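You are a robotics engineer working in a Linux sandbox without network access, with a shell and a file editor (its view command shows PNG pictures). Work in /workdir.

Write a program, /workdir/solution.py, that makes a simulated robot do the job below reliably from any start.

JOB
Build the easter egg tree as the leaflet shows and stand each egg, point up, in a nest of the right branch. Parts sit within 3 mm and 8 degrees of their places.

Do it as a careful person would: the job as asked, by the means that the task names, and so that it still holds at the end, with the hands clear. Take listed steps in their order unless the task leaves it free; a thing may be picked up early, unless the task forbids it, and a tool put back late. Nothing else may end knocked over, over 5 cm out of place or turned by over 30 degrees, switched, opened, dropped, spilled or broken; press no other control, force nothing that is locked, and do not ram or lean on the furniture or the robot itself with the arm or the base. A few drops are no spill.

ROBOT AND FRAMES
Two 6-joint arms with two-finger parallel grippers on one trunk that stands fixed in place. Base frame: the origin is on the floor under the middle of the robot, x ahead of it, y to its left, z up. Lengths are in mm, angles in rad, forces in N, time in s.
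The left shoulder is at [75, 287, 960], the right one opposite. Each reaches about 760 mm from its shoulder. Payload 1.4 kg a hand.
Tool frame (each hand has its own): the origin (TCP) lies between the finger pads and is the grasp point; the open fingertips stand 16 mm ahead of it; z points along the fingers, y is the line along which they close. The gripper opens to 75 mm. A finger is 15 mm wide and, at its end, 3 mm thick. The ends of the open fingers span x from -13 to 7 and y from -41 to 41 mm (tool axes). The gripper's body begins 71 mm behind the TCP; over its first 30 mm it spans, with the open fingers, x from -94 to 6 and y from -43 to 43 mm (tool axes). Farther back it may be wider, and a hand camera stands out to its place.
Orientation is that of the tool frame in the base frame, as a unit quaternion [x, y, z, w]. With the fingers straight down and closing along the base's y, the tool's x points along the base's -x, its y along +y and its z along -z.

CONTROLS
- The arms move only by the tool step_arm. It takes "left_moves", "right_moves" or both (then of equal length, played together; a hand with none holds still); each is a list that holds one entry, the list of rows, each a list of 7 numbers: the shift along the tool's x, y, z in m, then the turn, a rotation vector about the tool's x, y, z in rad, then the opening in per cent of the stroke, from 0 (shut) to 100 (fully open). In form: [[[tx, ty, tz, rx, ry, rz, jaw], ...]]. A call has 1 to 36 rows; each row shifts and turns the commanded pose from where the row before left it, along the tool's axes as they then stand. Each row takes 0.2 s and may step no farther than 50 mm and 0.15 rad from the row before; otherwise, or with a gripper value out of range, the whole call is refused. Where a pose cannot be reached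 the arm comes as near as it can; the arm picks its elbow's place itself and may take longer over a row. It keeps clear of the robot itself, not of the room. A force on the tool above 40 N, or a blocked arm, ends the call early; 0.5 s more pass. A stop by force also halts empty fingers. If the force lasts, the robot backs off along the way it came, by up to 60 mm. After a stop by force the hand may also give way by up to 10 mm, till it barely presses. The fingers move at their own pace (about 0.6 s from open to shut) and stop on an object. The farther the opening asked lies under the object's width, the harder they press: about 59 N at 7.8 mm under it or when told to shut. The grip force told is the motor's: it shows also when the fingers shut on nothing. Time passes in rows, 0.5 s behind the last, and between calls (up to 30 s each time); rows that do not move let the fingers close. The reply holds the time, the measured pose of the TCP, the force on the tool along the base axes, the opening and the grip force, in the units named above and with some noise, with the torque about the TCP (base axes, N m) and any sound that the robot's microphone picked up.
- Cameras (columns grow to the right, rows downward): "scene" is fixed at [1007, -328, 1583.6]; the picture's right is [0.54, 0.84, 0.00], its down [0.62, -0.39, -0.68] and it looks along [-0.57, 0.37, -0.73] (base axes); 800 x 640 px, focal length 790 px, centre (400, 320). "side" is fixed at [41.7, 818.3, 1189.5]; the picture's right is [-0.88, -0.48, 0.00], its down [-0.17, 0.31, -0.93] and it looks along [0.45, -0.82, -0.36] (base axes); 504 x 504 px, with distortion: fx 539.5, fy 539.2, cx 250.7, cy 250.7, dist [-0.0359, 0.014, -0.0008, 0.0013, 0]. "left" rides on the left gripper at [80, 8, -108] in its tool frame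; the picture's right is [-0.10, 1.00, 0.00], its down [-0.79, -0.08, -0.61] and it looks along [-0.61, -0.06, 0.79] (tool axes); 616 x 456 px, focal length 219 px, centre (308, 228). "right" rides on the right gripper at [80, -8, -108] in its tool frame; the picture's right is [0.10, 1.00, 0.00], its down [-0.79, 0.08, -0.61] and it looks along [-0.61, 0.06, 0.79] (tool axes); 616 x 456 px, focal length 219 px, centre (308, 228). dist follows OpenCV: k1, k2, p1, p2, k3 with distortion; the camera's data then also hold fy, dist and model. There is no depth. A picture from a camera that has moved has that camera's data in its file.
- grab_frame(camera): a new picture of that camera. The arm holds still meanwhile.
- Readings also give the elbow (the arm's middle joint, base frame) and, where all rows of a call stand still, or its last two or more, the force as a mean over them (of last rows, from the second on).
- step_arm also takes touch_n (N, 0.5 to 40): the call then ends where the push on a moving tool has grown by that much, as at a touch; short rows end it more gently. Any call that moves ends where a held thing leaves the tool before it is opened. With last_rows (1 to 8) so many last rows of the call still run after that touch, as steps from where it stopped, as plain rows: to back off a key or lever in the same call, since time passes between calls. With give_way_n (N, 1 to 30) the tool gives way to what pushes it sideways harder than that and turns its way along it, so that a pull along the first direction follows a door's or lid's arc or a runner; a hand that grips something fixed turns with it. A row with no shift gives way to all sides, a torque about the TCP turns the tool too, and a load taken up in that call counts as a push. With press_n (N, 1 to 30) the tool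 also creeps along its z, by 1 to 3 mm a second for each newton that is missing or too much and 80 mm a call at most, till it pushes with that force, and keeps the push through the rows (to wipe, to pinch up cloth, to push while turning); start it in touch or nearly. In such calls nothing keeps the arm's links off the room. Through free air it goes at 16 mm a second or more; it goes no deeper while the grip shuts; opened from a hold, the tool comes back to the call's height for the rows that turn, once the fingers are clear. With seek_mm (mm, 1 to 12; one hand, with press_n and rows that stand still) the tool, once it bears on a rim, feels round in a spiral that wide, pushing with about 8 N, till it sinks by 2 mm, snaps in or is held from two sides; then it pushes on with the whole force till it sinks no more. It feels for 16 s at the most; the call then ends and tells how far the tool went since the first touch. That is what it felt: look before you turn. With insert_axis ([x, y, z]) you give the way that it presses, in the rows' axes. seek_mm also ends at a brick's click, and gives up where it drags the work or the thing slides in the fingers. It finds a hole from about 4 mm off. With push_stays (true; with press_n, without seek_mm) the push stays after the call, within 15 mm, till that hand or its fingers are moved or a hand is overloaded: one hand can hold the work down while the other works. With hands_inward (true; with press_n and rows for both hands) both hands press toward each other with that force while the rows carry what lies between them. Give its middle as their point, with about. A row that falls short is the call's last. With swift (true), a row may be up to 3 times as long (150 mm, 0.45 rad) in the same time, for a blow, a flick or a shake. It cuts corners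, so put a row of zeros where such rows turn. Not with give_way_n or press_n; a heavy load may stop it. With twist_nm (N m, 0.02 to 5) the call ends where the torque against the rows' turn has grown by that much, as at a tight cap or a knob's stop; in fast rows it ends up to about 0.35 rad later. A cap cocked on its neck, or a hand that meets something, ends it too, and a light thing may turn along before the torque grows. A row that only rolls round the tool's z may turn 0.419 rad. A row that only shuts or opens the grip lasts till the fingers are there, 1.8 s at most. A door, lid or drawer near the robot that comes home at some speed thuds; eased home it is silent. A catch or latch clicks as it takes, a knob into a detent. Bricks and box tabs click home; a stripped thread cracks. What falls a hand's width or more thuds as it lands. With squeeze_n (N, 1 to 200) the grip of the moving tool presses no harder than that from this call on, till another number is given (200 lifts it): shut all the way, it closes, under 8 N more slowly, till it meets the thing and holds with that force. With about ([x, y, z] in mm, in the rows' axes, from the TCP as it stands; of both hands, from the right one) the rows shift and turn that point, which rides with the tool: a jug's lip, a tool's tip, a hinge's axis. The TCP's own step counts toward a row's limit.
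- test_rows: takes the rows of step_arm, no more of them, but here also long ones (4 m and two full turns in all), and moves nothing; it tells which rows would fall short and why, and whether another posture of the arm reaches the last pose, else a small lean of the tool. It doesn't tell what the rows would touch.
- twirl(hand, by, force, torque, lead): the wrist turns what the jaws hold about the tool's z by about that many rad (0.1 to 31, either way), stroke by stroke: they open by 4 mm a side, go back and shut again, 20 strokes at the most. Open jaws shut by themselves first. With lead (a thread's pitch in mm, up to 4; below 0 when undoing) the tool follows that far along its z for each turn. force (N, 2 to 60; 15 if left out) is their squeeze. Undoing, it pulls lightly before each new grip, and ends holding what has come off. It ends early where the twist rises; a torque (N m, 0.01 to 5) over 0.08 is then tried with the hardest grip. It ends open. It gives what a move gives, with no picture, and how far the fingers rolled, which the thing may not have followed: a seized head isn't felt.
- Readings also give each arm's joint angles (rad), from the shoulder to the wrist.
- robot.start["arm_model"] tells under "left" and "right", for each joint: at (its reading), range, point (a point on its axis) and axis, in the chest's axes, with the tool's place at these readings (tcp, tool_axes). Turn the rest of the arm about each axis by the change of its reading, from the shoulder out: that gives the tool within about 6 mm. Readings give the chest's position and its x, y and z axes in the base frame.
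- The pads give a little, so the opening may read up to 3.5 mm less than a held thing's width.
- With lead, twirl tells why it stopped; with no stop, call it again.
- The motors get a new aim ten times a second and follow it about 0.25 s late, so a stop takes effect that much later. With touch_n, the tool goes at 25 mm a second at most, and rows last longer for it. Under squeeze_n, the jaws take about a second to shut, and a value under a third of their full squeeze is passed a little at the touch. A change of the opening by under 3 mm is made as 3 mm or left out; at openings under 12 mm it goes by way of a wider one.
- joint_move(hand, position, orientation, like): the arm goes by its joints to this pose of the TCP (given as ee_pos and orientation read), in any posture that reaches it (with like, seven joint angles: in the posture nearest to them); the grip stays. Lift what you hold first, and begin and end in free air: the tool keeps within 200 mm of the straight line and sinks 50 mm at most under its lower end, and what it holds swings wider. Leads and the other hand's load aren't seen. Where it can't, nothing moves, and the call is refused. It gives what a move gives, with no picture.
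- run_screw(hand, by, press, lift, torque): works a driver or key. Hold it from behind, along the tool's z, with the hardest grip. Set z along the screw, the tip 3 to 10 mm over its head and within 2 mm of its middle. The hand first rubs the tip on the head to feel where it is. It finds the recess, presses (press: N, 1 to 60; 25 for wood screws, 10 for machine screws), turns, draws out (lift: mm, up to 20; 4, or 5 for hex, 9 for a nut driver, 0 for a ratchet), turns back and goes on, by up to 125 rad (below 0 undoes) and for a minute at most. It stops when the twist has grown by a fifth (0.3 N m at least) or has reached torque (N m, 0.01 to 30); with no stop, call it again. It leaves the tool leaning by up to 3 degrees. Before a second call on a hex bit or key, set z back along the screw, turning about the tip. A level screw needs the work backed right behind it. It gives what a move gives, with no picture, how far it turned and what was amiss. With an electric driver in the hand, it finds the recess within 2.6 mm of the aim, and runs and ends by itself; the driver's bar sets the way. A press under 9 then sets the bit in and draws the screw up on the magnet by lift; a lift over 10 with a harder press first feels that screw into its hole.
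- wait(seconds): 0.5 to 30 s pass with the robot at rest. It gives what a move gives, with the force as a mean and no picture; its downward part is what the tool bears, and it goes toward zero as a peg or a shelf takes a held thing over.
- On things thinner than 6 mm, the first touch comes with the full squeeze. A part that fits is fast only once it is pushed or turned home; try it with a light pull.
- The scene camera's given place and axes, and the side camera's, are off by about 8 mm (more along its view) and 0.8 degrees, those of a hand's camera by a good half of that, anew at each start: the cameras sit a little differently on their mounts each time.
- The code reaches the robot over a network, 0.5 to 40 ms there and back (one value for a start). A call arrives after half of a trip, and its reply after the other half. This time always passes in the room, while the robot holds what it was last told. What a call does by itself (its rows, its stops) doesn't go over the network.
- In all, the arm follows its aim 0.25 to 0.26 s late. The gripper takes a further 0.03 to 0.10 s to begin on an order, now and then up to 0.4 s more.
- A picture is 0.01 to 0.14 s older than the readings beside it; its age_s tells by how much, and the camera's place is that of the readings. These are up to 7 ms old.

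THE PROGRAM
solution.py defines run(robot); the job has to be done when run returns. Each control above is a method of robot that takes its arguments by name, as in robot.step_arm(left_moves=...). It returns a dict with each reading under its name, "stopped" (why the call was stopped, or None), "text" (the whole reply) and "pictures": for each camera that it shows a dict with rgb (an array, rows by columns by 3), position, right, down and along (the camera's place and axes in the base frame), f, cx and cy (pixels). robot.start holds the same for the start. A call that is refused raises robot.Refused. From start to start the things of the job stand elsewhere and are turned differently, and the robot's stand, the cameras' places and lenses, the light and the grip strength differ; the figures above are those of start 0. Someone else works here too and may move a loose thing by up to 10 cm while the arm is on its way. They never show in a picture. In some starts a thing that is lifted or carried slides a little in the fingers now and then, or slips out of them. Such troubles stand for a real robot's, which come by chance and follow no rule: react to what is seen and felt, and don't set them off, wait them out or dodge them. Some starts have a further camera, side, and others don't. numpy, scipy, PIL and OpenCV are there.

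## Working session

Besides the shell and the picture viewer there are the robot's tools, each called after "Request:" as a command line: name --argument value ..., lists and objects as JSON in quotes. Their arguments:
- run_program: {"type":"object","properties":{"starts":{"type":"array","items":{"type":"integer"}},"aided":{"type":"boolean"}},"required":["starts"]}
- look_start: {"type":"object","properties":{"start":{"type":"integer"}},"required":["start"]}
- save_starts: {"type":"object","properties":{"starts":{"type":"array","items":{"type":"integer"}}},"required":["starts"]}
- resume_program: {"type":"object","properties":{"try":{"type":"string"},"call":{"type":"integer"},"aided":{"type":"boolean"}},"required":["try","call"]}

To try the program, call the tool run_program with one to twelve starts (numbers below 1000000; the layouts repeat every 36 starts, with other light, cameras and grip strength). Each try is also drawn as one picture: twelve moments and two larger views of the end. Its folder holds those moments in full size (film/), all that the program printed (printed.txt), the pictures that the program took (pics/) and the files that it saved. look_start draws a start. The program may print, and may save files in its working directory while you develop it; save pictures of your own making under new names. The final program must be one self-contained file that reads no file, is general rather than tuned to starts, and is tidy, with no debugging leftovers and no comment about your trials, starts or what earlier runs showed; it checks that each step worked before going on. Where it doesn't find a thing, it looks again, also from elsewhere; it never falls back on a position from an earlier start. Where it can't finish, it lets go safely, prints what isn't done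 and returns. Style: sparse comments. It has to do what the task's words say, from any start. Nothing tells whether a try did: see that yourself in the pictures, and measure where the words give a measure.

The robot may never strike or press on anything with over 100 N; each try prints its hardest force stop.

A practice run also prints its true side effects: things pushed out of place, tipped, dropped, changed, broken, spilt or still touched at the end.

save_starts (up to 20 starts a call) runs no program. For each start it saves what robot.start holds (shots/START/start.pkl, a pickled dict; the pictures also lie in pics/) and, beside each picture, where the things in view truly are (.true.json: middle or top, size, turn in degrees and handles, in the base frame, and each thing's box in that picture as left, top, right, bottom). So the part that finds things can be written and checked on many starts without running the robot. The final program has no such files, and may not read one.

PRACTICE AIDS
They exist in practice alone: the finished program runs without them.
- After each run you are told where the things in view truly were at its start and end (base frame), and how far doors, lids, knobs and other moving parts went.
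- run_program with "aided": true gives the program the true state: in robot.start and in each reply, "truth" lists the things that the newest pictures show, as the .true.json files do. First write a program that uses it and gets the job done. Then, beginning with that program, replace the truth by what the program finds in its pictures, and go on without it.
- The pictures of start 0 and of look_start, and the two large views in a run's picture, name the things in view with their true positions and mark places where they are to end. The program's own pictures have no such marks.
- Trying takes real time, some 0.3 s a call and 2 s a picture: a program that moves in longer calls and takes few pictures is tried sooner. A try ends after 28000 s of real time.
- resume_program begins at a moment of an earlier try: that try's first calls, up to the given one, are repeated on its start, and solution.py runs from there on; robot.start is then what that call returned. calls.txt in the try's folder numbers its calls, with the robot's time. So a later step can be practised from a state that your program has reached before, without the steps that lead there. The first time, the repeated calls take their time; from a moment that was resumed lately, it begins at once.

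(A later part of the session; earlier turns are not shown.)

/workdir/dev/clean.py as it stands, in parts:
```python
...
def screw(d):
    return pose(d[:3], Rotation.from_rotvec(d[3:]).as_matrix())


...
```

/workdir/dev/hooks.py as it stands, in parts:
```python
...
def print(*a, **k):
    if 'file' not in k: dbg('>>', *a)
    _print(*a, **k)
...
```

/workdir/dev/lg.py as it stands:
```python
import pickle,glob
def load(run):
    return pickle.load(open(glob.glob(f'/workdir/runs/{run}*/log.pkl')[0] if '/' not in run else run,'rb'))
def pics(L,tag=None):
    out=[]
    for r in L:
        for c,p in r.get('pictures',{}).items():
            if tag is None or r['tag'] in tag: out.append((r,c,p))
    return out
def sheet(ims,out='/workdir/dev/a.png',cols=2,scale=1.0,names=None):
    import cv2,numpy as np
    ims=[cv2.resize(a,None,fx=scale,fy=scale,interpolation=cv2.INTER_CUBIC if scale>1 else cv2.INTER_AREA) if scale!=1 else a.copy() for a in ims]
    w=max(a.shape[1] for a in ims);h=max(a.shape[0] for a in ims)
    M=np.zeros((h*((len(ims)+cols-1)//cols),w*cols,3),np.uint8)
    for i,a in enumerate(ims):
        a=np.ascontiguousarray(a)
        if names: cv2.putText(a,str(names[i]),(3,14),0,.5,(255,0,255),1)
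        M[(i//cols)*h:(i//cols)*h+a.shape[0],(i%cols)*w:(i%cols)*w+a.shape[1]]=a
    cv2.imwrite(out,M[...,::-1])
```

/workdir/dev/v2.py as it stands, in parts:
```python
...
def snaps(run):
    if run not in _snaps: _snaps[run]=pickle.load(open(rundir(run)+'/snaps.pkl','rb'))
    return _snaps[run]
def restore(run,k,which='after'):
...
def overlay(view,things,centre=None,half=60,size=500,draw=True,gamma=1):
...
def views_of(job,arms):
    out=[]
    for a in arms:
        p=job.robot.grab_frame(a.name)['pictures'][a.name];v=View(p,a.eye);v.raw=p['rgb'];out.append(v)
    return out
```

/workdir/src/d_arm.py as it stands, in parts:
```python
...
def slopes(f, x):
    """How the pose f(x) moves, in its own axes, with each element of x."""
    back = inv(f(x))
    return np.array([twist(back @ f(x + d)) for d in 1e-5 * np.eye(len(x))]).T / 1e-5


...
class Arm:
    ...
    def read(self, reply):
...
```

View /workdir/dev/a.png

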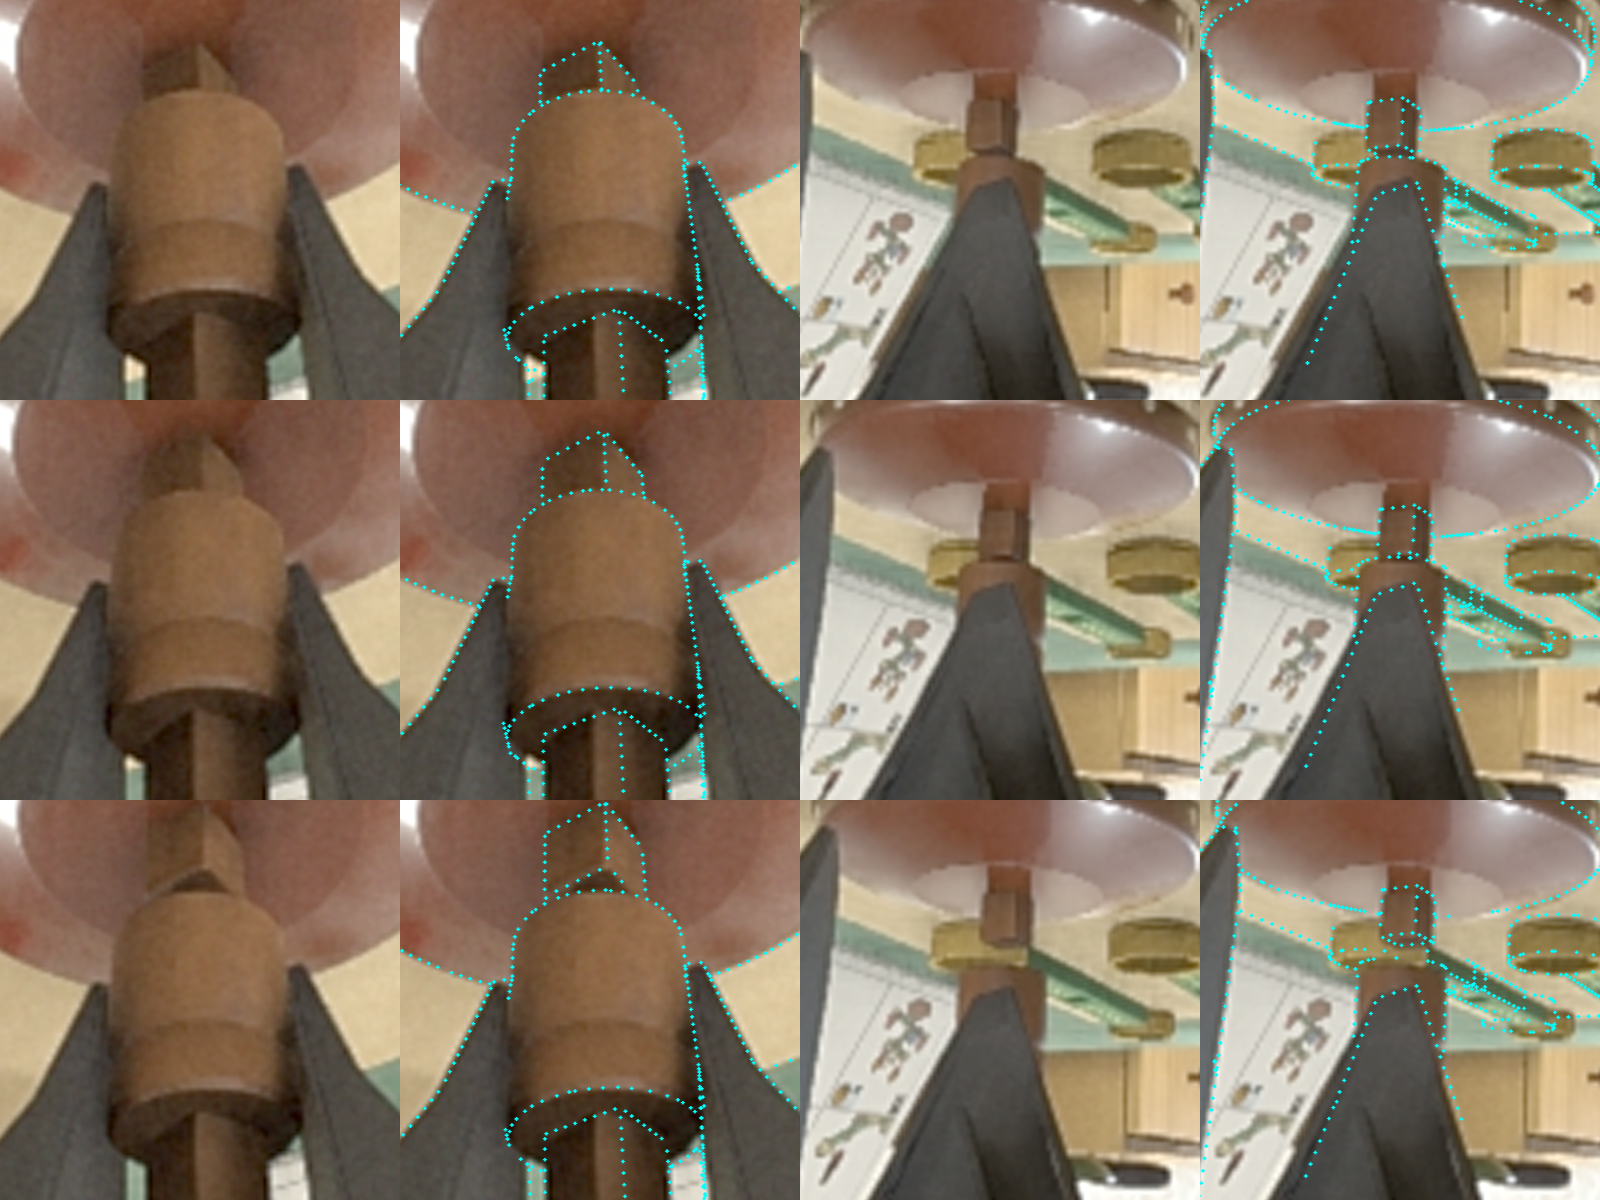

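```bash
cd /workdir && for s in 8 13; do echo == $s; head -1 runs/009_start$s/log.txt | cut -c1-900; grep -n "PUT\|FORGET\|>>\|plan\|grip\|REPLY\|wide\|search" runs/009_start$s/log.txt | cut -c1-190 | head -64; done
```

```text
== 8
[4 5s] search 10.8s missing ['bird'] fo [18.4  0.5 -0.6] lean 2.1 hd -2.5; pe [18.7  0.7 -0.4] lean 0.5 hd 0.2; lb [ 98.8 224.7   1.1] lean 0.4 hd 89.9; mb [ 19.4 225.2   0.1] lean 0.9 hd 90.1; sb [-60.6 225.4  -0.5] lean 1.2 hd 90.0; re [  18.5 -174.     0. ] lean 1.1 hd 6.9; re [  98.5 -175.    -0.4] lean 0.6 hd -2.9; be [  18.6 -249.8   -0.9] lean 0.4 hd 11.3; be [  98.1 -249.9    0.3] lean 0.2 hd -5.7; ye [  31.3 -350.8   21. ] lean 89.2 hd 122.2; ye [  83.7 -328.4   21.4] lean 88.1 hd -36.2; tp [-121.8  -68.2   -0.3] lean 0.8 hd -1.8; tp [ -80.8 -186.6   -0. ] lean 0.9 hd 10.9; tp [ -80.3 -248.4   -0.4] lean 1.0 hd -2.8
1:[4 5s] search 10.8s missing ['bird'] fo [18.4  0.5 -0.6] lean 2.1 hd -2.5; pe [18.7  0.7 -0.4] lean 0.5 hd 0.2; lb [ 98.8 224.7   1.1] lean 0.4 hd 89.9; mb [ 19.4 225.2   0.1] lean 0.9 hd 
5:[6 21s] search 0.1s missing ['bird'] 
8:[8 24s] search 0.4s missing [] bi [ -82.  -319.3    0.9] lean 0.9 hd -0.4
9:[8 24s] plan 0.5s trunk piece [ 359.6 -109.9  751.7] lean 0.8 hd 0.3 cost 1.1 right to peg [497.3 -35.8 777.6] tilt -20 roll 0
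10:[8 24s] plan 0.4s trunk piece [ 405.1 -226.7  752. ] lean 0.9 hd 13.0 cost 0.8 right to peg [497.3 -35.8 777.6] tilt -20 roll 0
11:[8 24s] plan 0.4s trunk piece [ 407.2 -288.4  751.6] lean 0.7 hd 3.5 cost 0.6 right to peg [497.3 -35.8 777.6] tilt -20 roll 0
20:[17 41s]   grip r (0,) 26.8 16.9
59:[51 80s]   grip r (36.5,) 36.7 0.1
62:[54 82s] PUT trunk piece on peg [ 1.6 -0.5  0.8] lean 0.9 hd -1.4 holds True | tree leans []
63:[54 82s] plan 0.1s long branch [569.3 190.5 753. ] lean 0.4 hd 92.1 cost 1.4 left to trunk piece [499.3 -36.3 812.5] tilt -30 roll 0
65:[56 90s] FORGET long branch [571.1 189.9 753. ] lean 0.4 hd 91.2
66:[56 90s] FORGET middle branch [490.8 189.  752.1] lean 0.9 hd 92.1
67:[56 90s] FORGET short branch [410.3 186.4 751.5] lean 1.2 hd 92.5
69:[56 90s] >> the long branch is not where it was
72:[58 97s] search 1.8s missing [] lb [101.1 228.3  -1.9] lean 1.2 hd 89.5; mb [ 21.8 229.1  -3.9] lean 1.4 hd 89.2; sb [-58.3 229.9  -3.9] lean 2.3 hd 89.4
73:[58 97s] plan 0.1s long branch [571.3 194.7 750.1] lean 1.2 hd 91.7 cost inf
74:[58 97s] FORGET long branch [571.3 194.7 750.1] lean 1.2 hd 91.7
75:[58 97s] >> no hold takes the long branch to its place
78:[60 100s] search 0.5s missing [] lb [101.2 227.7  -2.1] lean 1.2 hd 89.5
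79:[60 100s] plan 0.1s long branch [571.5 194.1 749.9] lean 1.2 hd 91.7 cost inf
80:[60 100s] FORGET long branch [571.5 194.1 749.9] lean 1.2 hd 91.7
81:[60 100s] >> no hold takes the long branch to its place
84:[62 102s] search 0.5s missing [] lb [101.1 228.1  -2.1] lean 1.2 hd 89.5
85:[62 102s] plan 0.1s long branch [571.4 194.5 749.9] lean 1.2 hd 91.7 cost inf
86:[62 102s] FORGET long branch [571.4 194.5 749.9] lean 1.2 hd 91.7
87:[62 102s] >> no hold takes the long branch to its place
90:[64 105s] search 0.5s missing [] lb [101.2 228.   -2.3] lean 1.2 hd 89.6
91:[64 105s] plan 0.1s long branch [571.5 194.4 749.7] lean 1.2 hd 91.7 cost inf
92:[64 105s] FORGET long branch [571.5 194.4 749.7] lean 1.2 hd 91.7
93:[64 105s] >> no hold takes the long branch to its place
96:[66 107s] search 0.5s missing [] lb [100.8 227.8  -1.6] lean 1.0 hd 89.7
97:[66 107s] plan 0.1s long branch [571.  194.2 750.4] lean 1.0 hd 91.9 cost 1.3 left to trunk piece [499.6 -36.  812.5] tilt -30 roll 0
99:[68 114s] FORGET short branch [411.9 190.1 747.6] lean 2.1 hd 91.4
100:[68 114s] FORGET long branch [570.7 193.4 750.4] lean 0.9 hd 91.1
102:[68 114s] >> the long branch is not where it was
105:[70 120s] search 1.3s missing [] lb [ 74.3 209.2  -0.5] lean 2.0 hd 92.1; sb [-76.8 214.9  -2. ] lean 2.3 hd 90.1
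106:[70 120s] plan 0.1s long branch [545.2 174.5 751.5] lean 2.0 hd 94.2 cost 1.4 left to trunk piece [499.8 -36.3 812.5] tilt -30 roll 0
110:[74 129s] FORGET long branch [547.4 174.4 751.5] lean 2.1 hd 93.8
112:[74 129s] >> the long branch is not where it was
115:[77 138s] search 0.7s missing [] lb [ 91.9 229.4   1.5] lean 2.1 hd 87.7
116:[77 138s] plan 0.1s long branch [562.1 195.4 753.5] lean 2.1 hd 89.8 cost 1.4 left to trunk piece [500.1 -35.6 812.5] tilt -30 roll 0
118:[79 144s] FORGET short branch [393.7 174.7 750.5] lean 2.0 hd 92.2
119:[79 144s] FORGET long branch [562.1 194.8 753.4] lean 2.1 hd 89.5
121:[79 144s] >> the long branch is not where it was
124:[81 151s] search 1.0s missing [] lb [ 77.  251.6  -1. ] lean 1.2 hd 88.5; sb [-71.3 250.7   3.8] lean 2.7 hd 89.0
125:[81 151s] plan 0.1s long branch [546.4 217.1 751. ] lean 1.2 hd 90.6 cost 1.3 left to trunk piece [499.  -35.6 812.5] tilt -30 roll 0
132:[88 164s]   grip l (0,) 24.7 16.7
230:[162 249s]   wide long branch share 0.65 [-0.  0.  0.] [0. 0. 0.]
245:[172 261s] >> the long branch does not go on to the peg
251:[178 269s]   grip l (34.7,) 34.6 0.1
254:[180 270s] PUT long branch on board [ 0.2 -5.9 -2.8] lean 1.7 hd -0.0 holds False | tree leans [0.8]
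255:[180 270s] plan 0.1s long branch [581.5 187.  749.2] lean 1.7 hd 92.1 cost inf
256:[180 270s] FORGET long branch [581.5 187.  749.2] lean 1.7 hd 92.1
257:[180 270s] >> no hold takes the long branch to its place
259:[182 278s] FORGET short branch [398.1 210.8 755.4] lean 2.7 hd 92.5
261:[182 278s] search 1.0s missing [] lb [132.4 201.    1.6] lean 2.3 hd 89.9; sb [-48.6 229.6  -2.6] lean 2.0 hd 88.2
262:[182 278s] plan 0.1s long branch [603.7 168.6 753.6] lean 2.3 hd 92.0 cost 1.9 left to trunk piece [500.9 -34.8 813.1] tilt -30 roll -6
264:[184 285s] FORGET long branch [605.3 168.5 753.6] lean 2.3 hd 91.9
265:[184 285s] FORGET short branch [421.6 190.4 749.4] lean 2.0 hd 90.3
267:[184 285s] >> the long branch is not where it was
268:[184 285s] >> Not done: the long branch is not in its place. Not on the tree: long branch, middle branch, short branch, red egg, red egg, blue egg, blue egg, yellow egg, yellow egg, trun
== 13
[4 4s] search 9.6s missing ['bird'] fo [19.5 -0.1  0.6] lean 0.7 hd -3.7; pe [19.8  0.2  0.6] lean 0.1 hd -0.7; lb [100.  225.1   0.8] lean 0.1 hd 89.8; mb [ 20.3 224.8   0.7] lean 1.1 hd 90.1; sb [-60.2 224.9   1.7] lean 0.4 hd 89.9; re [  18.8 -174.     1.3] lean 0.5 hd 8.2; re [  99.4 -174.6   -0.3] lean 0.3 hd 8.4; be [  19.2 -248.7    0.3] lean 0.7 hd -1.3; be [  98.8 -249.2    0. ] lean 0.4 hd 2.3; ye [  20.8 -323.9   -0.5] lean 0.5 hd -10.2; ye [ 129.4 -328.6   20.1] lean 87.4 hd 171.6; tp [-135.   -46.8    1.6] lean 0.5 hd 38.8; tp [ -64.1 -402.6    0.1] lean 93.0 hd -68.3; tp [  47.9 -388.8    1.5] lean 92.2 hd -121.2
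1:[4 4s] search 9.6s missing ['bird'] fo [19.5 -0.1  0.6] lean 0.7 hd -3.7; pe [19.8  0.2  0.6] lean 0.1 hd -0.7; lb [100.  225.1   0.8] lean 0.1 hd 89.8; mb [ 20.3 224.8   0.7] lean 1.1 hd 
5:[6 19s] search 0.4s missing [] bi [ -79.1 -319.1   -0.1] lean 0.8 hd -4.5
6:[6 19s] plan 0.9s trunk piece [283.6 -36.6 753.6] lean 0.5 hd 37.8 cost 1.5 right to peg [439.2   7.6 778.6] tilt -10 roll 0
7:[6 19s] plan 0.2s trunk piece [ 347.7 -392.9  753.5] lean 93.0 hd -69.0 cost 3.4 right to peg [439.2   7.6 778.6] tilt -55 roll 0
8:[6 19s] plan 0.2s trunk piece [ 459.6 -381.2  754.6] lean 92.0 hd -121.7 cost 4.2 right to peg [439.2   7.6 778.6] tilt -55 roll 0
19:[17 39s]   grip r (0,) 27.1 18.8
27:[26 52s]   wide trunk piece share 0.66 [-0.1 -0.1  0.1] [-0.  -0.1  0.1]
86:[70 99s]   grip r (36.9,) 37.0 0.0
89:[73 101s] PUT trunk piece on peg [ 0.5 -2.4 -2.2] lean 0.9 hd -88.8 holds False | tree leans []
90:[73 101s] plan 1.0s trunk piece [439.2   7.2 776.9] lean 0.7 hd -89.4 cost 1.2 left to peg [438.7   9.5 779.1] tilt -10 roll 0
102:[86 127s]   grip l (0,) 16.1 15.8
103:[87 128s]   grip l (45,) 45.1 0.0
104:[87 128s] FORGET trunk piece [437.3  10.5 776.5] lean 1.2 hd -91.4
105:[87 128s] >> no hold on the trunk piece
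108:[89 131s]   wide trunk piece share 0.74 [ 2.4 -0.4  2. ] [ 0.4 -5.   7.9]
109:[89 131s] search 0.8s missing [] tp [50.   5.8  1.9] lean 5.0 hd 6.8
110:[89 131s] plan 0.1s trunk piece [ 348.4 -393.1  753.8] lean 93.2 hd -68.9 cost 6.0 right to peg [436.8   9.2 778.8] tilt -62 roll 0
111:[89 131s] plan 7.3s trunk piece [ 459.9 -381.2  754.7] lean 92.1 hd -121.6 cost 7.4 right to peg [436.8   9.2 778.8] tilt -62 roll 0
112:[89 131s] plan 5.9s trunk piece [469.4  12.7 753.9] lean 5.0 hd 5.7 cost inf
121:[98 158s]   grip r (0,) 26.9 18.6
127:[106 177s]   wide trunk piece share 0.49 [-0.2  0.   0.1] [-0.  -0.  -0.1]
130:[109 180s]   wide trunk piece share 0.46 [-0.1 -0.1  0.1] [-0.3 -0.2 -0.1]
142:[116 191s]   wide trunk piece share 0.55 [0.2 0.1 0.4] [0. 0. 0.]
155:[123 202s]   wide trunk piece share 0.53 [ 0.6 -0.1  0. ] [0.3 0.1 0.1]
167:[130 213s]   wide trunk piece share 0.64 [ 3.9 -0.5  2.9] [-0.5 -4.4  0.7]
179:[137 225s]   wide trunk piece share 0.70 [ 3.6 -1.1  1.1] [-0.   0.9  7.1]
192:[144 238s]   wide trunk piece share 0.73 [-0.2  0.1 -0.5] [1.5 3.8 2.5]
215:[158 261s]   wide trunk piece share 0.66 [ 3.2 -1.5  2. ] [ 0.3  2.6 -1.4]
228:[165 273s]   wide trunk piece share 0.66 [ 0.6 -0.4  0. ] [-0.  -0.3  0.1]
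230:[166 277s] REPLY step_arm stopped in row 6 (right hand): the held thing left the tool; the commanded pose is now the measured one []
231:[168 278s] >> the right arm stopped: stopped in row 6 (right hand): the held thing left the tool; the commanded pose is now the measured one
232:[168 278s] FORGET trunk piece [418.7  13.1 779.5] lean 3.6 hd 1.1
235:[170 281s]   wide trunk piece share 0.64 [-0.  0. -0.] [-0. -0.  0.]
236:[170 281s] search 0.8s missing [] tp [ 21.8 -40.9  -0. ] lean 0.1 hd 3.4
237:[170 281s] plan 7.6s trunk piece [ 459.8 -381.9  754.8] lean 92.4 hd -118.5 cost 10.1 right to board [ 385.5 -211.6  752. ] tilt -55 roll 0
238:[170 281s] plan 5.5s trunk piece [468.9  12.8 752.9] lean 3.5 hd 5.9 cost inf
239:[170 281s] plan 5.4s trunk piece [440.5 -33.4 752. ] lean 0.1 hd 2.4 cost inf
251:[183 324s]   grip r (0,) 27.4 19.6
253:[184 324s] >> the right arm cannot reach
255:[185 324s]   wide trunk piece share 0.85 [1.  0.4 6.6] [-0.3  0.1 -1.3]
260:[190 335s]   grip r (37.4,) 37.3 0.0
263:[192 336s] PUT trunk piece on board [-1.4  4.3 -5.9] lean 1.9 hd -0.8 holds False | tree leans []
264:[192 336s] plan 7.6s trunk piece [ 276.6 -205.5  765.8] lean 91.5 hd -30.9 cost 16.9 right to board [ 410.5 -125.3  766.3] tilt -75 roll 0
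265:[192 336s] plan 6.1s trunk piece [468.9  12.8 752.9] lean 3.5 hd 5.9 cost inf
266:[192 336s] plan 5.6s trunk piece [440.5 -33.4 752. ] lean 0.1 hd 2.4 cost inf
268:[194 358s] FORGET trunk piece [468.9  12.8 752.9] lean 3.5 hd 5.9
270:[194 358s] >> the trunk piece is turned otherwise than it seemed
273:[196 362s] search 0.4s missing [] tp [106.  -53.3  13.1] lean 92.4 hd -78.1
274:[196 362s] plan 8.2s trunk piece [ 277.4 -205.4  765.5] lean 93.0 hd -44.5 cost 15.8 right to board [ 340.4 -124.1  766.8] tilt -90 roll 0
275:[196 362s] plan 5.8s trunk piece [440.5 -33.4 752. ] lean 0.1 hd 2.4 cost inf
276:[196 362s] plan 7.5s trunk piece [524.4 -47.4 765.1] lean 92.4 hd -79.2 cost 17.2 right to board [ 555.4 -104.1  766.7] tilt 75 roll 0
288:[208 400s]   grip r (0,) 26.0 17.5
295:[216 418s]   grip r (36.0,) 35.9 0.6
298:[218 420s] PUT trunk piece on board [-0.4  1.6  8. ] lean 3.4 hd 0.6 holds False | tree leans []
299:[218 420s] plan 7.0s trunk piece [ 333.9 -119.4  765.5] lean 96.2 hd 90.7 cost inf
300:[218 420s] plan 4.9s trunk piece [440.5 -33.4 752. ] lean 0.0 hd 2.4 cost inf
301:[218 420s] plan 6.8s trunk piece [524.4 -47.4 765.1] lean 92.4 hd -79.2 cost 17.2 right to board [ 555.4 -104.1  766.7] tilt 75 roll 0
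313:[230 459s]   grip r (0,) 26.7 19.6
314:[231 459s] FORGET trunk piece [440.6 -33.3 752. ] lean 0.0 hd 2.4
319:[235 474s]   wide trunk piece share 0.65 [-22.7   1.5 -10.8] [ 4.2 35.   6. ]
320:[235 474s] >> the trunk piece is held awkwardly
322:[236 474s]   wide trunk piece share 0.62 [-0.2 -0.1 -0. ] [-0.1  0.  -0. ]
325:[238 479s]   wide trunk piece share 0.59 [-0.1 -0.1 -0. ] [-0.1 -0.   0.1]
328:[240 481s]   wide trunk piece share 0.65 [-0.   0.2  0. ] [0.2 0.  0. ]
```

```bash
cd /workdir && export OMP_NUM_THREADS=1 && sed -n 60,70p runs/009_start8/log.txt | cut -c1-250; sed -n 96,103p runs/009_start8/log.txt | cut -c1-250; cat > dev/s2.py <<'E'
exec(open('/workdir/dev/v2.py').read())
run=sys.argv[1];tiles=[]
for k in map(int,sys.argv[2].split(',')):
    for w in ('before','after'):
        job,arms=restore(run,k,w);vs=views_of(job,arms)
        for v in vs: tiles.append(overlay(v,job.things,None,0,800,True,0.8))
sheet(tiles,cols=2)
E
grep -n "look#" runs/009_start8/log.txt | sed -n 15,24p | cut -c1-200
```

```text
[52 82s]   line r err [-0.  -0.5 -3.4] F [-0.7 -0.7 -2.4]
[54 82s] look#16 r 1.1mm 0.2deg l 0.2mm 0.0deg  0.6s
[54 82s] PUT trunk piece on peg [ 1.6 -0.5  0.8] lean 0.9 hd -1.4 holds True | tree leans []
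[54 82s] plan 0.1s long branch [569.3 190.5 753. ] lean 0.4 hd 92.1 cost 1.4 left to trunk piece [499.3 -36.3 812.5] tilt -30 roll 0
[55 90s] travel 0.5s left err [ 6.5 -2.6  2.2]
[56 90s] FORGET long branch [571.1 189.9 753. ] lean 0.4 hd 91.2
[56 90s] FORGET middle branch [490.8 189.  752.1] lean 0.9 hd 92.1
[56 90s] FORGET short branch [410.3 186.4 751.5] lean 1.2 hd 92.5
[56 90s] look#17 l 0.8mm 0.8deg bo:76/43 fo:48/52 lb:280/32 mb:296/47 sb:182/34 0.5s
[56 90s] >> the long branch is not where it was
[57 97s] watch 0.3s left True eye-target [-128.5   -9.2  198.1]
[66 107s] search 0.5s missing [] lb [100.8 227.8  -1.6] lean 1.0 hd 89.7
[66 107s] plan 0.1s long branch [571.  194.2 750.4] lean 1.0 hd 91.9 cost 1.3 left to trunk piece [499.6 -36.  812.5] tilt -30 roll 0
[67 114s] travel 0.1s left err [ 4.4 -0.6  3.9]
[68 114s] FORGET short branch [411.9 190.1 747.6] lean 2.1 hd 91.4
[68 114s] FORGET long branch [570.7 193.4 750.4] lean 0.9 hd 91.1
[68 114s] look#23 l 3.0mm 0.6deg bo:79/19 fo:43/40 re:16/31 mb:226/33 sb:138/24 lb:295/31 0.5s
[68 114s] >> the long branch is not where it was
[69 120s] watch 0.4s left True eye-target [-113.5   22.6  198.3]
58:[50 79s] look#15 r 0.8mm 0.1deg l 0.2mm 0.1deg held [ 0.1 -0.1 -0. ] [-0.2 -0.1 -0. ] tp:164/70 0.6s
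61:[54 82s] look#16 r 1.1mm 0.2deg l 0.2mm 0.0deg  0.6s
68:[56 90s] look#17 l 0.8mm 0.8deg bo:76/43 fo:48/52 lb:280/32 mb:296/47 sb:182/34 0.5s
71:[58 97s] look#18 l 10.8mm 2.6deg fo:39/46 0.2s
77:[60 100s] look#19 l 2.2mm 0.5deg  0.2s
83:[62 102s] look#20 l 0.5mm 0.1deg  0.2s
89:[64 105s] look#21 l 0.4mm 0.1deg  0.2s
95:[66 107s] look#22 l 0.3mm 0.1deg  0.2s
101:[68 114s] look#23 l 3.0mm 0.6deg bo:79/19 fo:43/40 re:16/31 mb:226/33 sb:138/24 lb:295/31 0.5s
104:[70 120s] look#24 l 0.9mm 0.4deg bo:117/9 fo:48/48 tp:58/55 bi:45/58 mb:130/42 0.4s
```

```bash
cd /workdir && export OMP_NUM_THREADS=1 && python3 dev/s2.py 009_start8 17,18
```

```text
(no output)
```

View /workdir/dev/a.png

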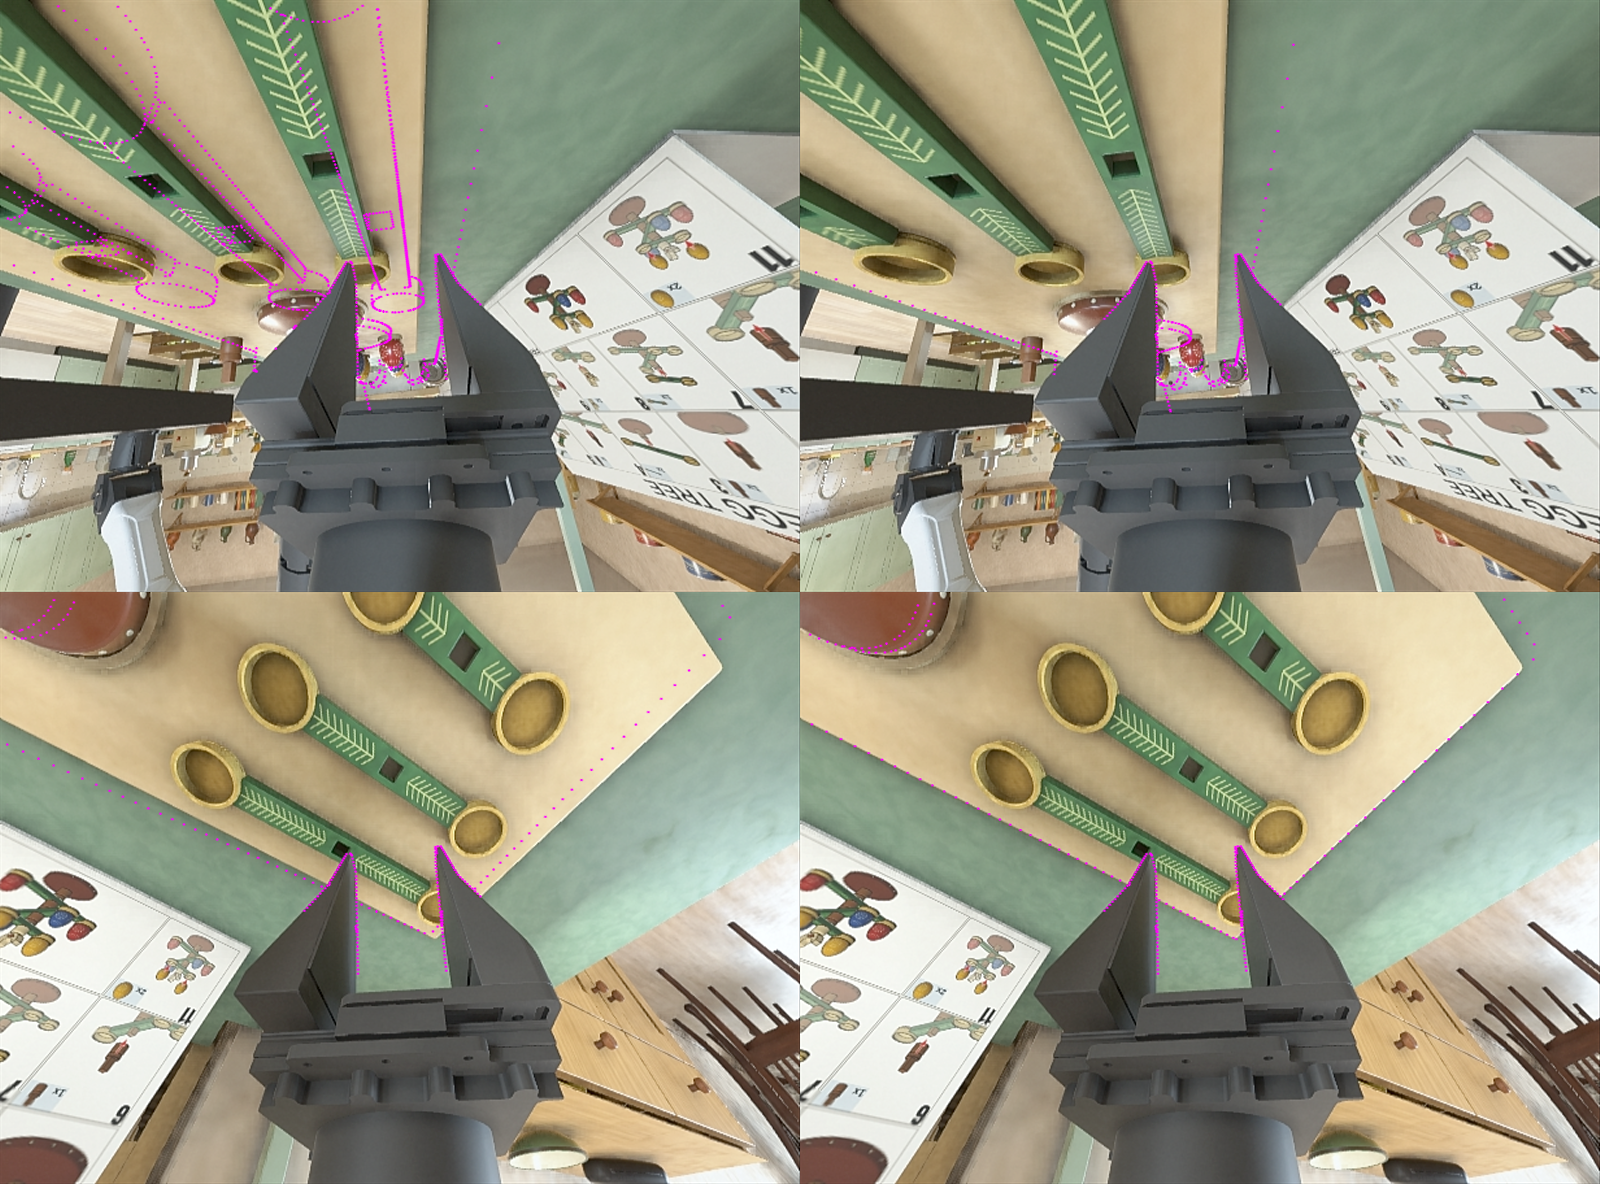

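```bash
cd /workdir && export OMP_NUM_THREADS=1 && cat > dev/t30.py <<'E'
exec(open('/workdir/dev/v2.py').read())
for s in (0,3,6,8,13,15,20,27):
    run=f'009_start{s}';S=snaps(run);last={};out={'left':[],'right':[]}
    for k,sn in enumerate(S):
        if 'before' not in sn or 'after' not in sn: continue
        for n in sn['arms']:
            i=int(n=='right');b=sn['before'];a=sn['after'];q=b['arms'][i]['q']
            if n not in last or np.linalg.norm(q-last[n])>0.4:
                tb=b['bodies'][-2+i][1]@b['bodies'][-4+i][1];ta=a['bodies'][-2+i][1]@a['bodies'][-4+i][1]
                J=slopes(lambda d:screw(d)@b['bodies'][-4+i][1],np.zeros(6))[:3]
                sd=np.sqrt(np.linalg.eigvalsh(J@b['arms'][i]['spread']@J.T).max())
                out[n].append('%d:%.0f(%.0f)'%(k,np.linalg.norm((ta-tb)[:3,3]),sd))
            last[n]=q
    print(s)
    for n in out: print('  ',n,' '.join(out[n][:26]))
E
python3 dev/t30.py
```

```text
0
   left 5:7(4) 12:10(5) 16:6(5) 22:2(4) 25:0(2) 32:1(5) 35:1(4) 41:3(3) 46:1(2) 52:1(4) 55:2(3) 68:2(5) 74:2(3) 93:2(2) 94:6(4) 95:3(4) 100:1(3) 103:0(3) 104:0(3) 105:2(4) 106:1(4) 109:2(3) 110:2(3)
   right 1:10(5) 2:3(3) 5:5(6) 16:4(5) 25:6(5) 46:3(4) 55:0(2) 61:2(3) 62:2(3) 65:1(2) 74:2(4) 92:6(3) 101:1(2) 102:1(4) 107:1(2) 108:1(2)
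3
   left 1:11(6) 6:1(2) 19:4(5) 24:3(4) 34:1(4) 37:1(3) 46:2(3) 49:2(3) 55:4(3) 60:2(3) 87:4(3) 95:3(3) 101:2(4) 104:3(3) 121:3(3) 122:1(3) 123:2(2) 124:2(4) 127:1(3) 128:1(3) 131:1(3) 132:0(2) 136:1(3) 137:1(2) 138:1(3) 139:1(4)
   right 6:15(7) 24:6(5) 37:8(6) 49:4(2) 60:10(5) 112:1(4) 113:1(4) 114:2(4) 115:1(4) 116:1(3) 117:1(3) 118:1(3) 120:13(5) 125:4(2) 126:13(2) 129:1(3) 130:0(3) 133:2(3) 135:11(3) 140:3(2) 141:13(2) 144:1(3) 145:1(3) 148:1(3) 150:9(3) 155:4(2)
6
   left 1:10(7) 7:2(3) 36:1(3) 43:2(3) 77:2(3) 85:2(3) 107:1(2) 109:1(3) 119:4(4) 123:3(3) 146:1(3) 149:2(3) 150:2(3) 154:23(3) 162:1(3) 165:15(3) 167:2(3) 168:3(2)
   right 7:9(7) 43:10(5) 123:19(3) 166:7(4)
8
   left 8:15(8) 17:1(5) 18:12(4) 23:4(4) 24:2(3) 25:2(4) 27:4(3) 28:2(4) 29:2(3) 30:1(3) 34:8(3) 53:0(2) 56:2(3) 57:1(4)
   right 1:8(6) 2:2(3) 3:4(5) 8:6(4) 34:4(5)
13
   left 8:2(4) 21:16(4) 26:8(2) 32:4(5) 42:4(2) 54:3(2) 78:9(4)
   right 1:12(5) 2:9(6) 8:4(4) 27:6(5) 32:6(6) 43:3(4) 50:1(3) 53:1(2) 55:1(1) 61:5(3) 64:3(4) 70:2(4) 72:4(2) 75:1(4) 77:3(3)
15
   left 2:3(7) 5:2(3) 11:2(3) 14:2(4) 20:1(4) 23:1(2) 31:0(2) 34:2(3) 40:3(2) 43:1(2) 52:1(3) 55:1(3) 70:1(3) 77:1(2) 84:3(4) 89:1(3) 93:1(3) 99:0(2) 104:1(3) 109:2(2) 113:1(3) 116:1(2) 122:3(3) 125:2(2) 126:2(2) 127:1(2)
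   right 1:7(7) 5:3(6) 14:3(6) 23:2(5) 34:2(4) 43:1(5) 55:4(3) 62:3(3) 63:4(3) 67:1(3) 71:2(3) 72:1(2) 73:1(4) 77:3(5) 79:1(2) 89:2(5) 99:3(4) 109:4(6) 116:2(3) 121:2(3) 123:3(3) 124:1(2) 133:1(2) 134:1(3) 138:1(2) 139:1(2)
20
   left 2:9(6) 8:3(5) 37:2(4) 69:1(3) 77:1(2) 84:3(3) 89:1(3) 95:2(2) 96:3(3) 103:4(3) 106:1(2) 110:4(3) 120:2(3) 124:1(2) 135:2(2) 139:3(4) 148:1(2) 149:2(3) 155:2(4) 173:2(3) 174:2(4) 175:1(3) 176:2(3) 187:3(5)
   right 1:7(6) 8:6(5) 41:1(5) 69:9(6) 89:1(3) 110:12(6) 124:1(5) 134:1(4) 139:1(3) 162:2(3) 163:1(2) 164:0(4) 165:0(2) 166:2(5) 167:3(5) 168:1(2) 169:0(2) 170:1(3) 171:0(2) 172:2(5) 177:1(3) 178:1(4) 179:1(4) 180:0(2) 182:1(4) 183:1(2)
27
   left 2:7(6) 8:3(3) 16:4(5) 19:3(3) 35:3(4) 44:5(4) 47:3(3) 59:1(3) 65:2(3) 68:2(3) 87:2(4) 94:5(5) 98:2(3) 108:5(4) 113:1(3) 119:1(2) 136:1(3) 140:2(3) 152:3(5) 157:2(3) 162:1(2) 165:1(3) 172:1(3) 177:2(3)
   right 1:11(7) 8:6(7) 19:6(6) 25:1(5) 26:6(3) 27:2(2) 28:2(3) 29:9(3) 35:15(6) 47:5(5) 53:9(4) 59:11(5) 68:3(5) 76:4(3) 77:2(3) 80:4(3) 83:3(3) 87:4(5) 98:3(5) 103:2(4) 108:2(2) 119:1(5) 123:1(2) 128:2(2) 135:2(2) 140:3(4)
```

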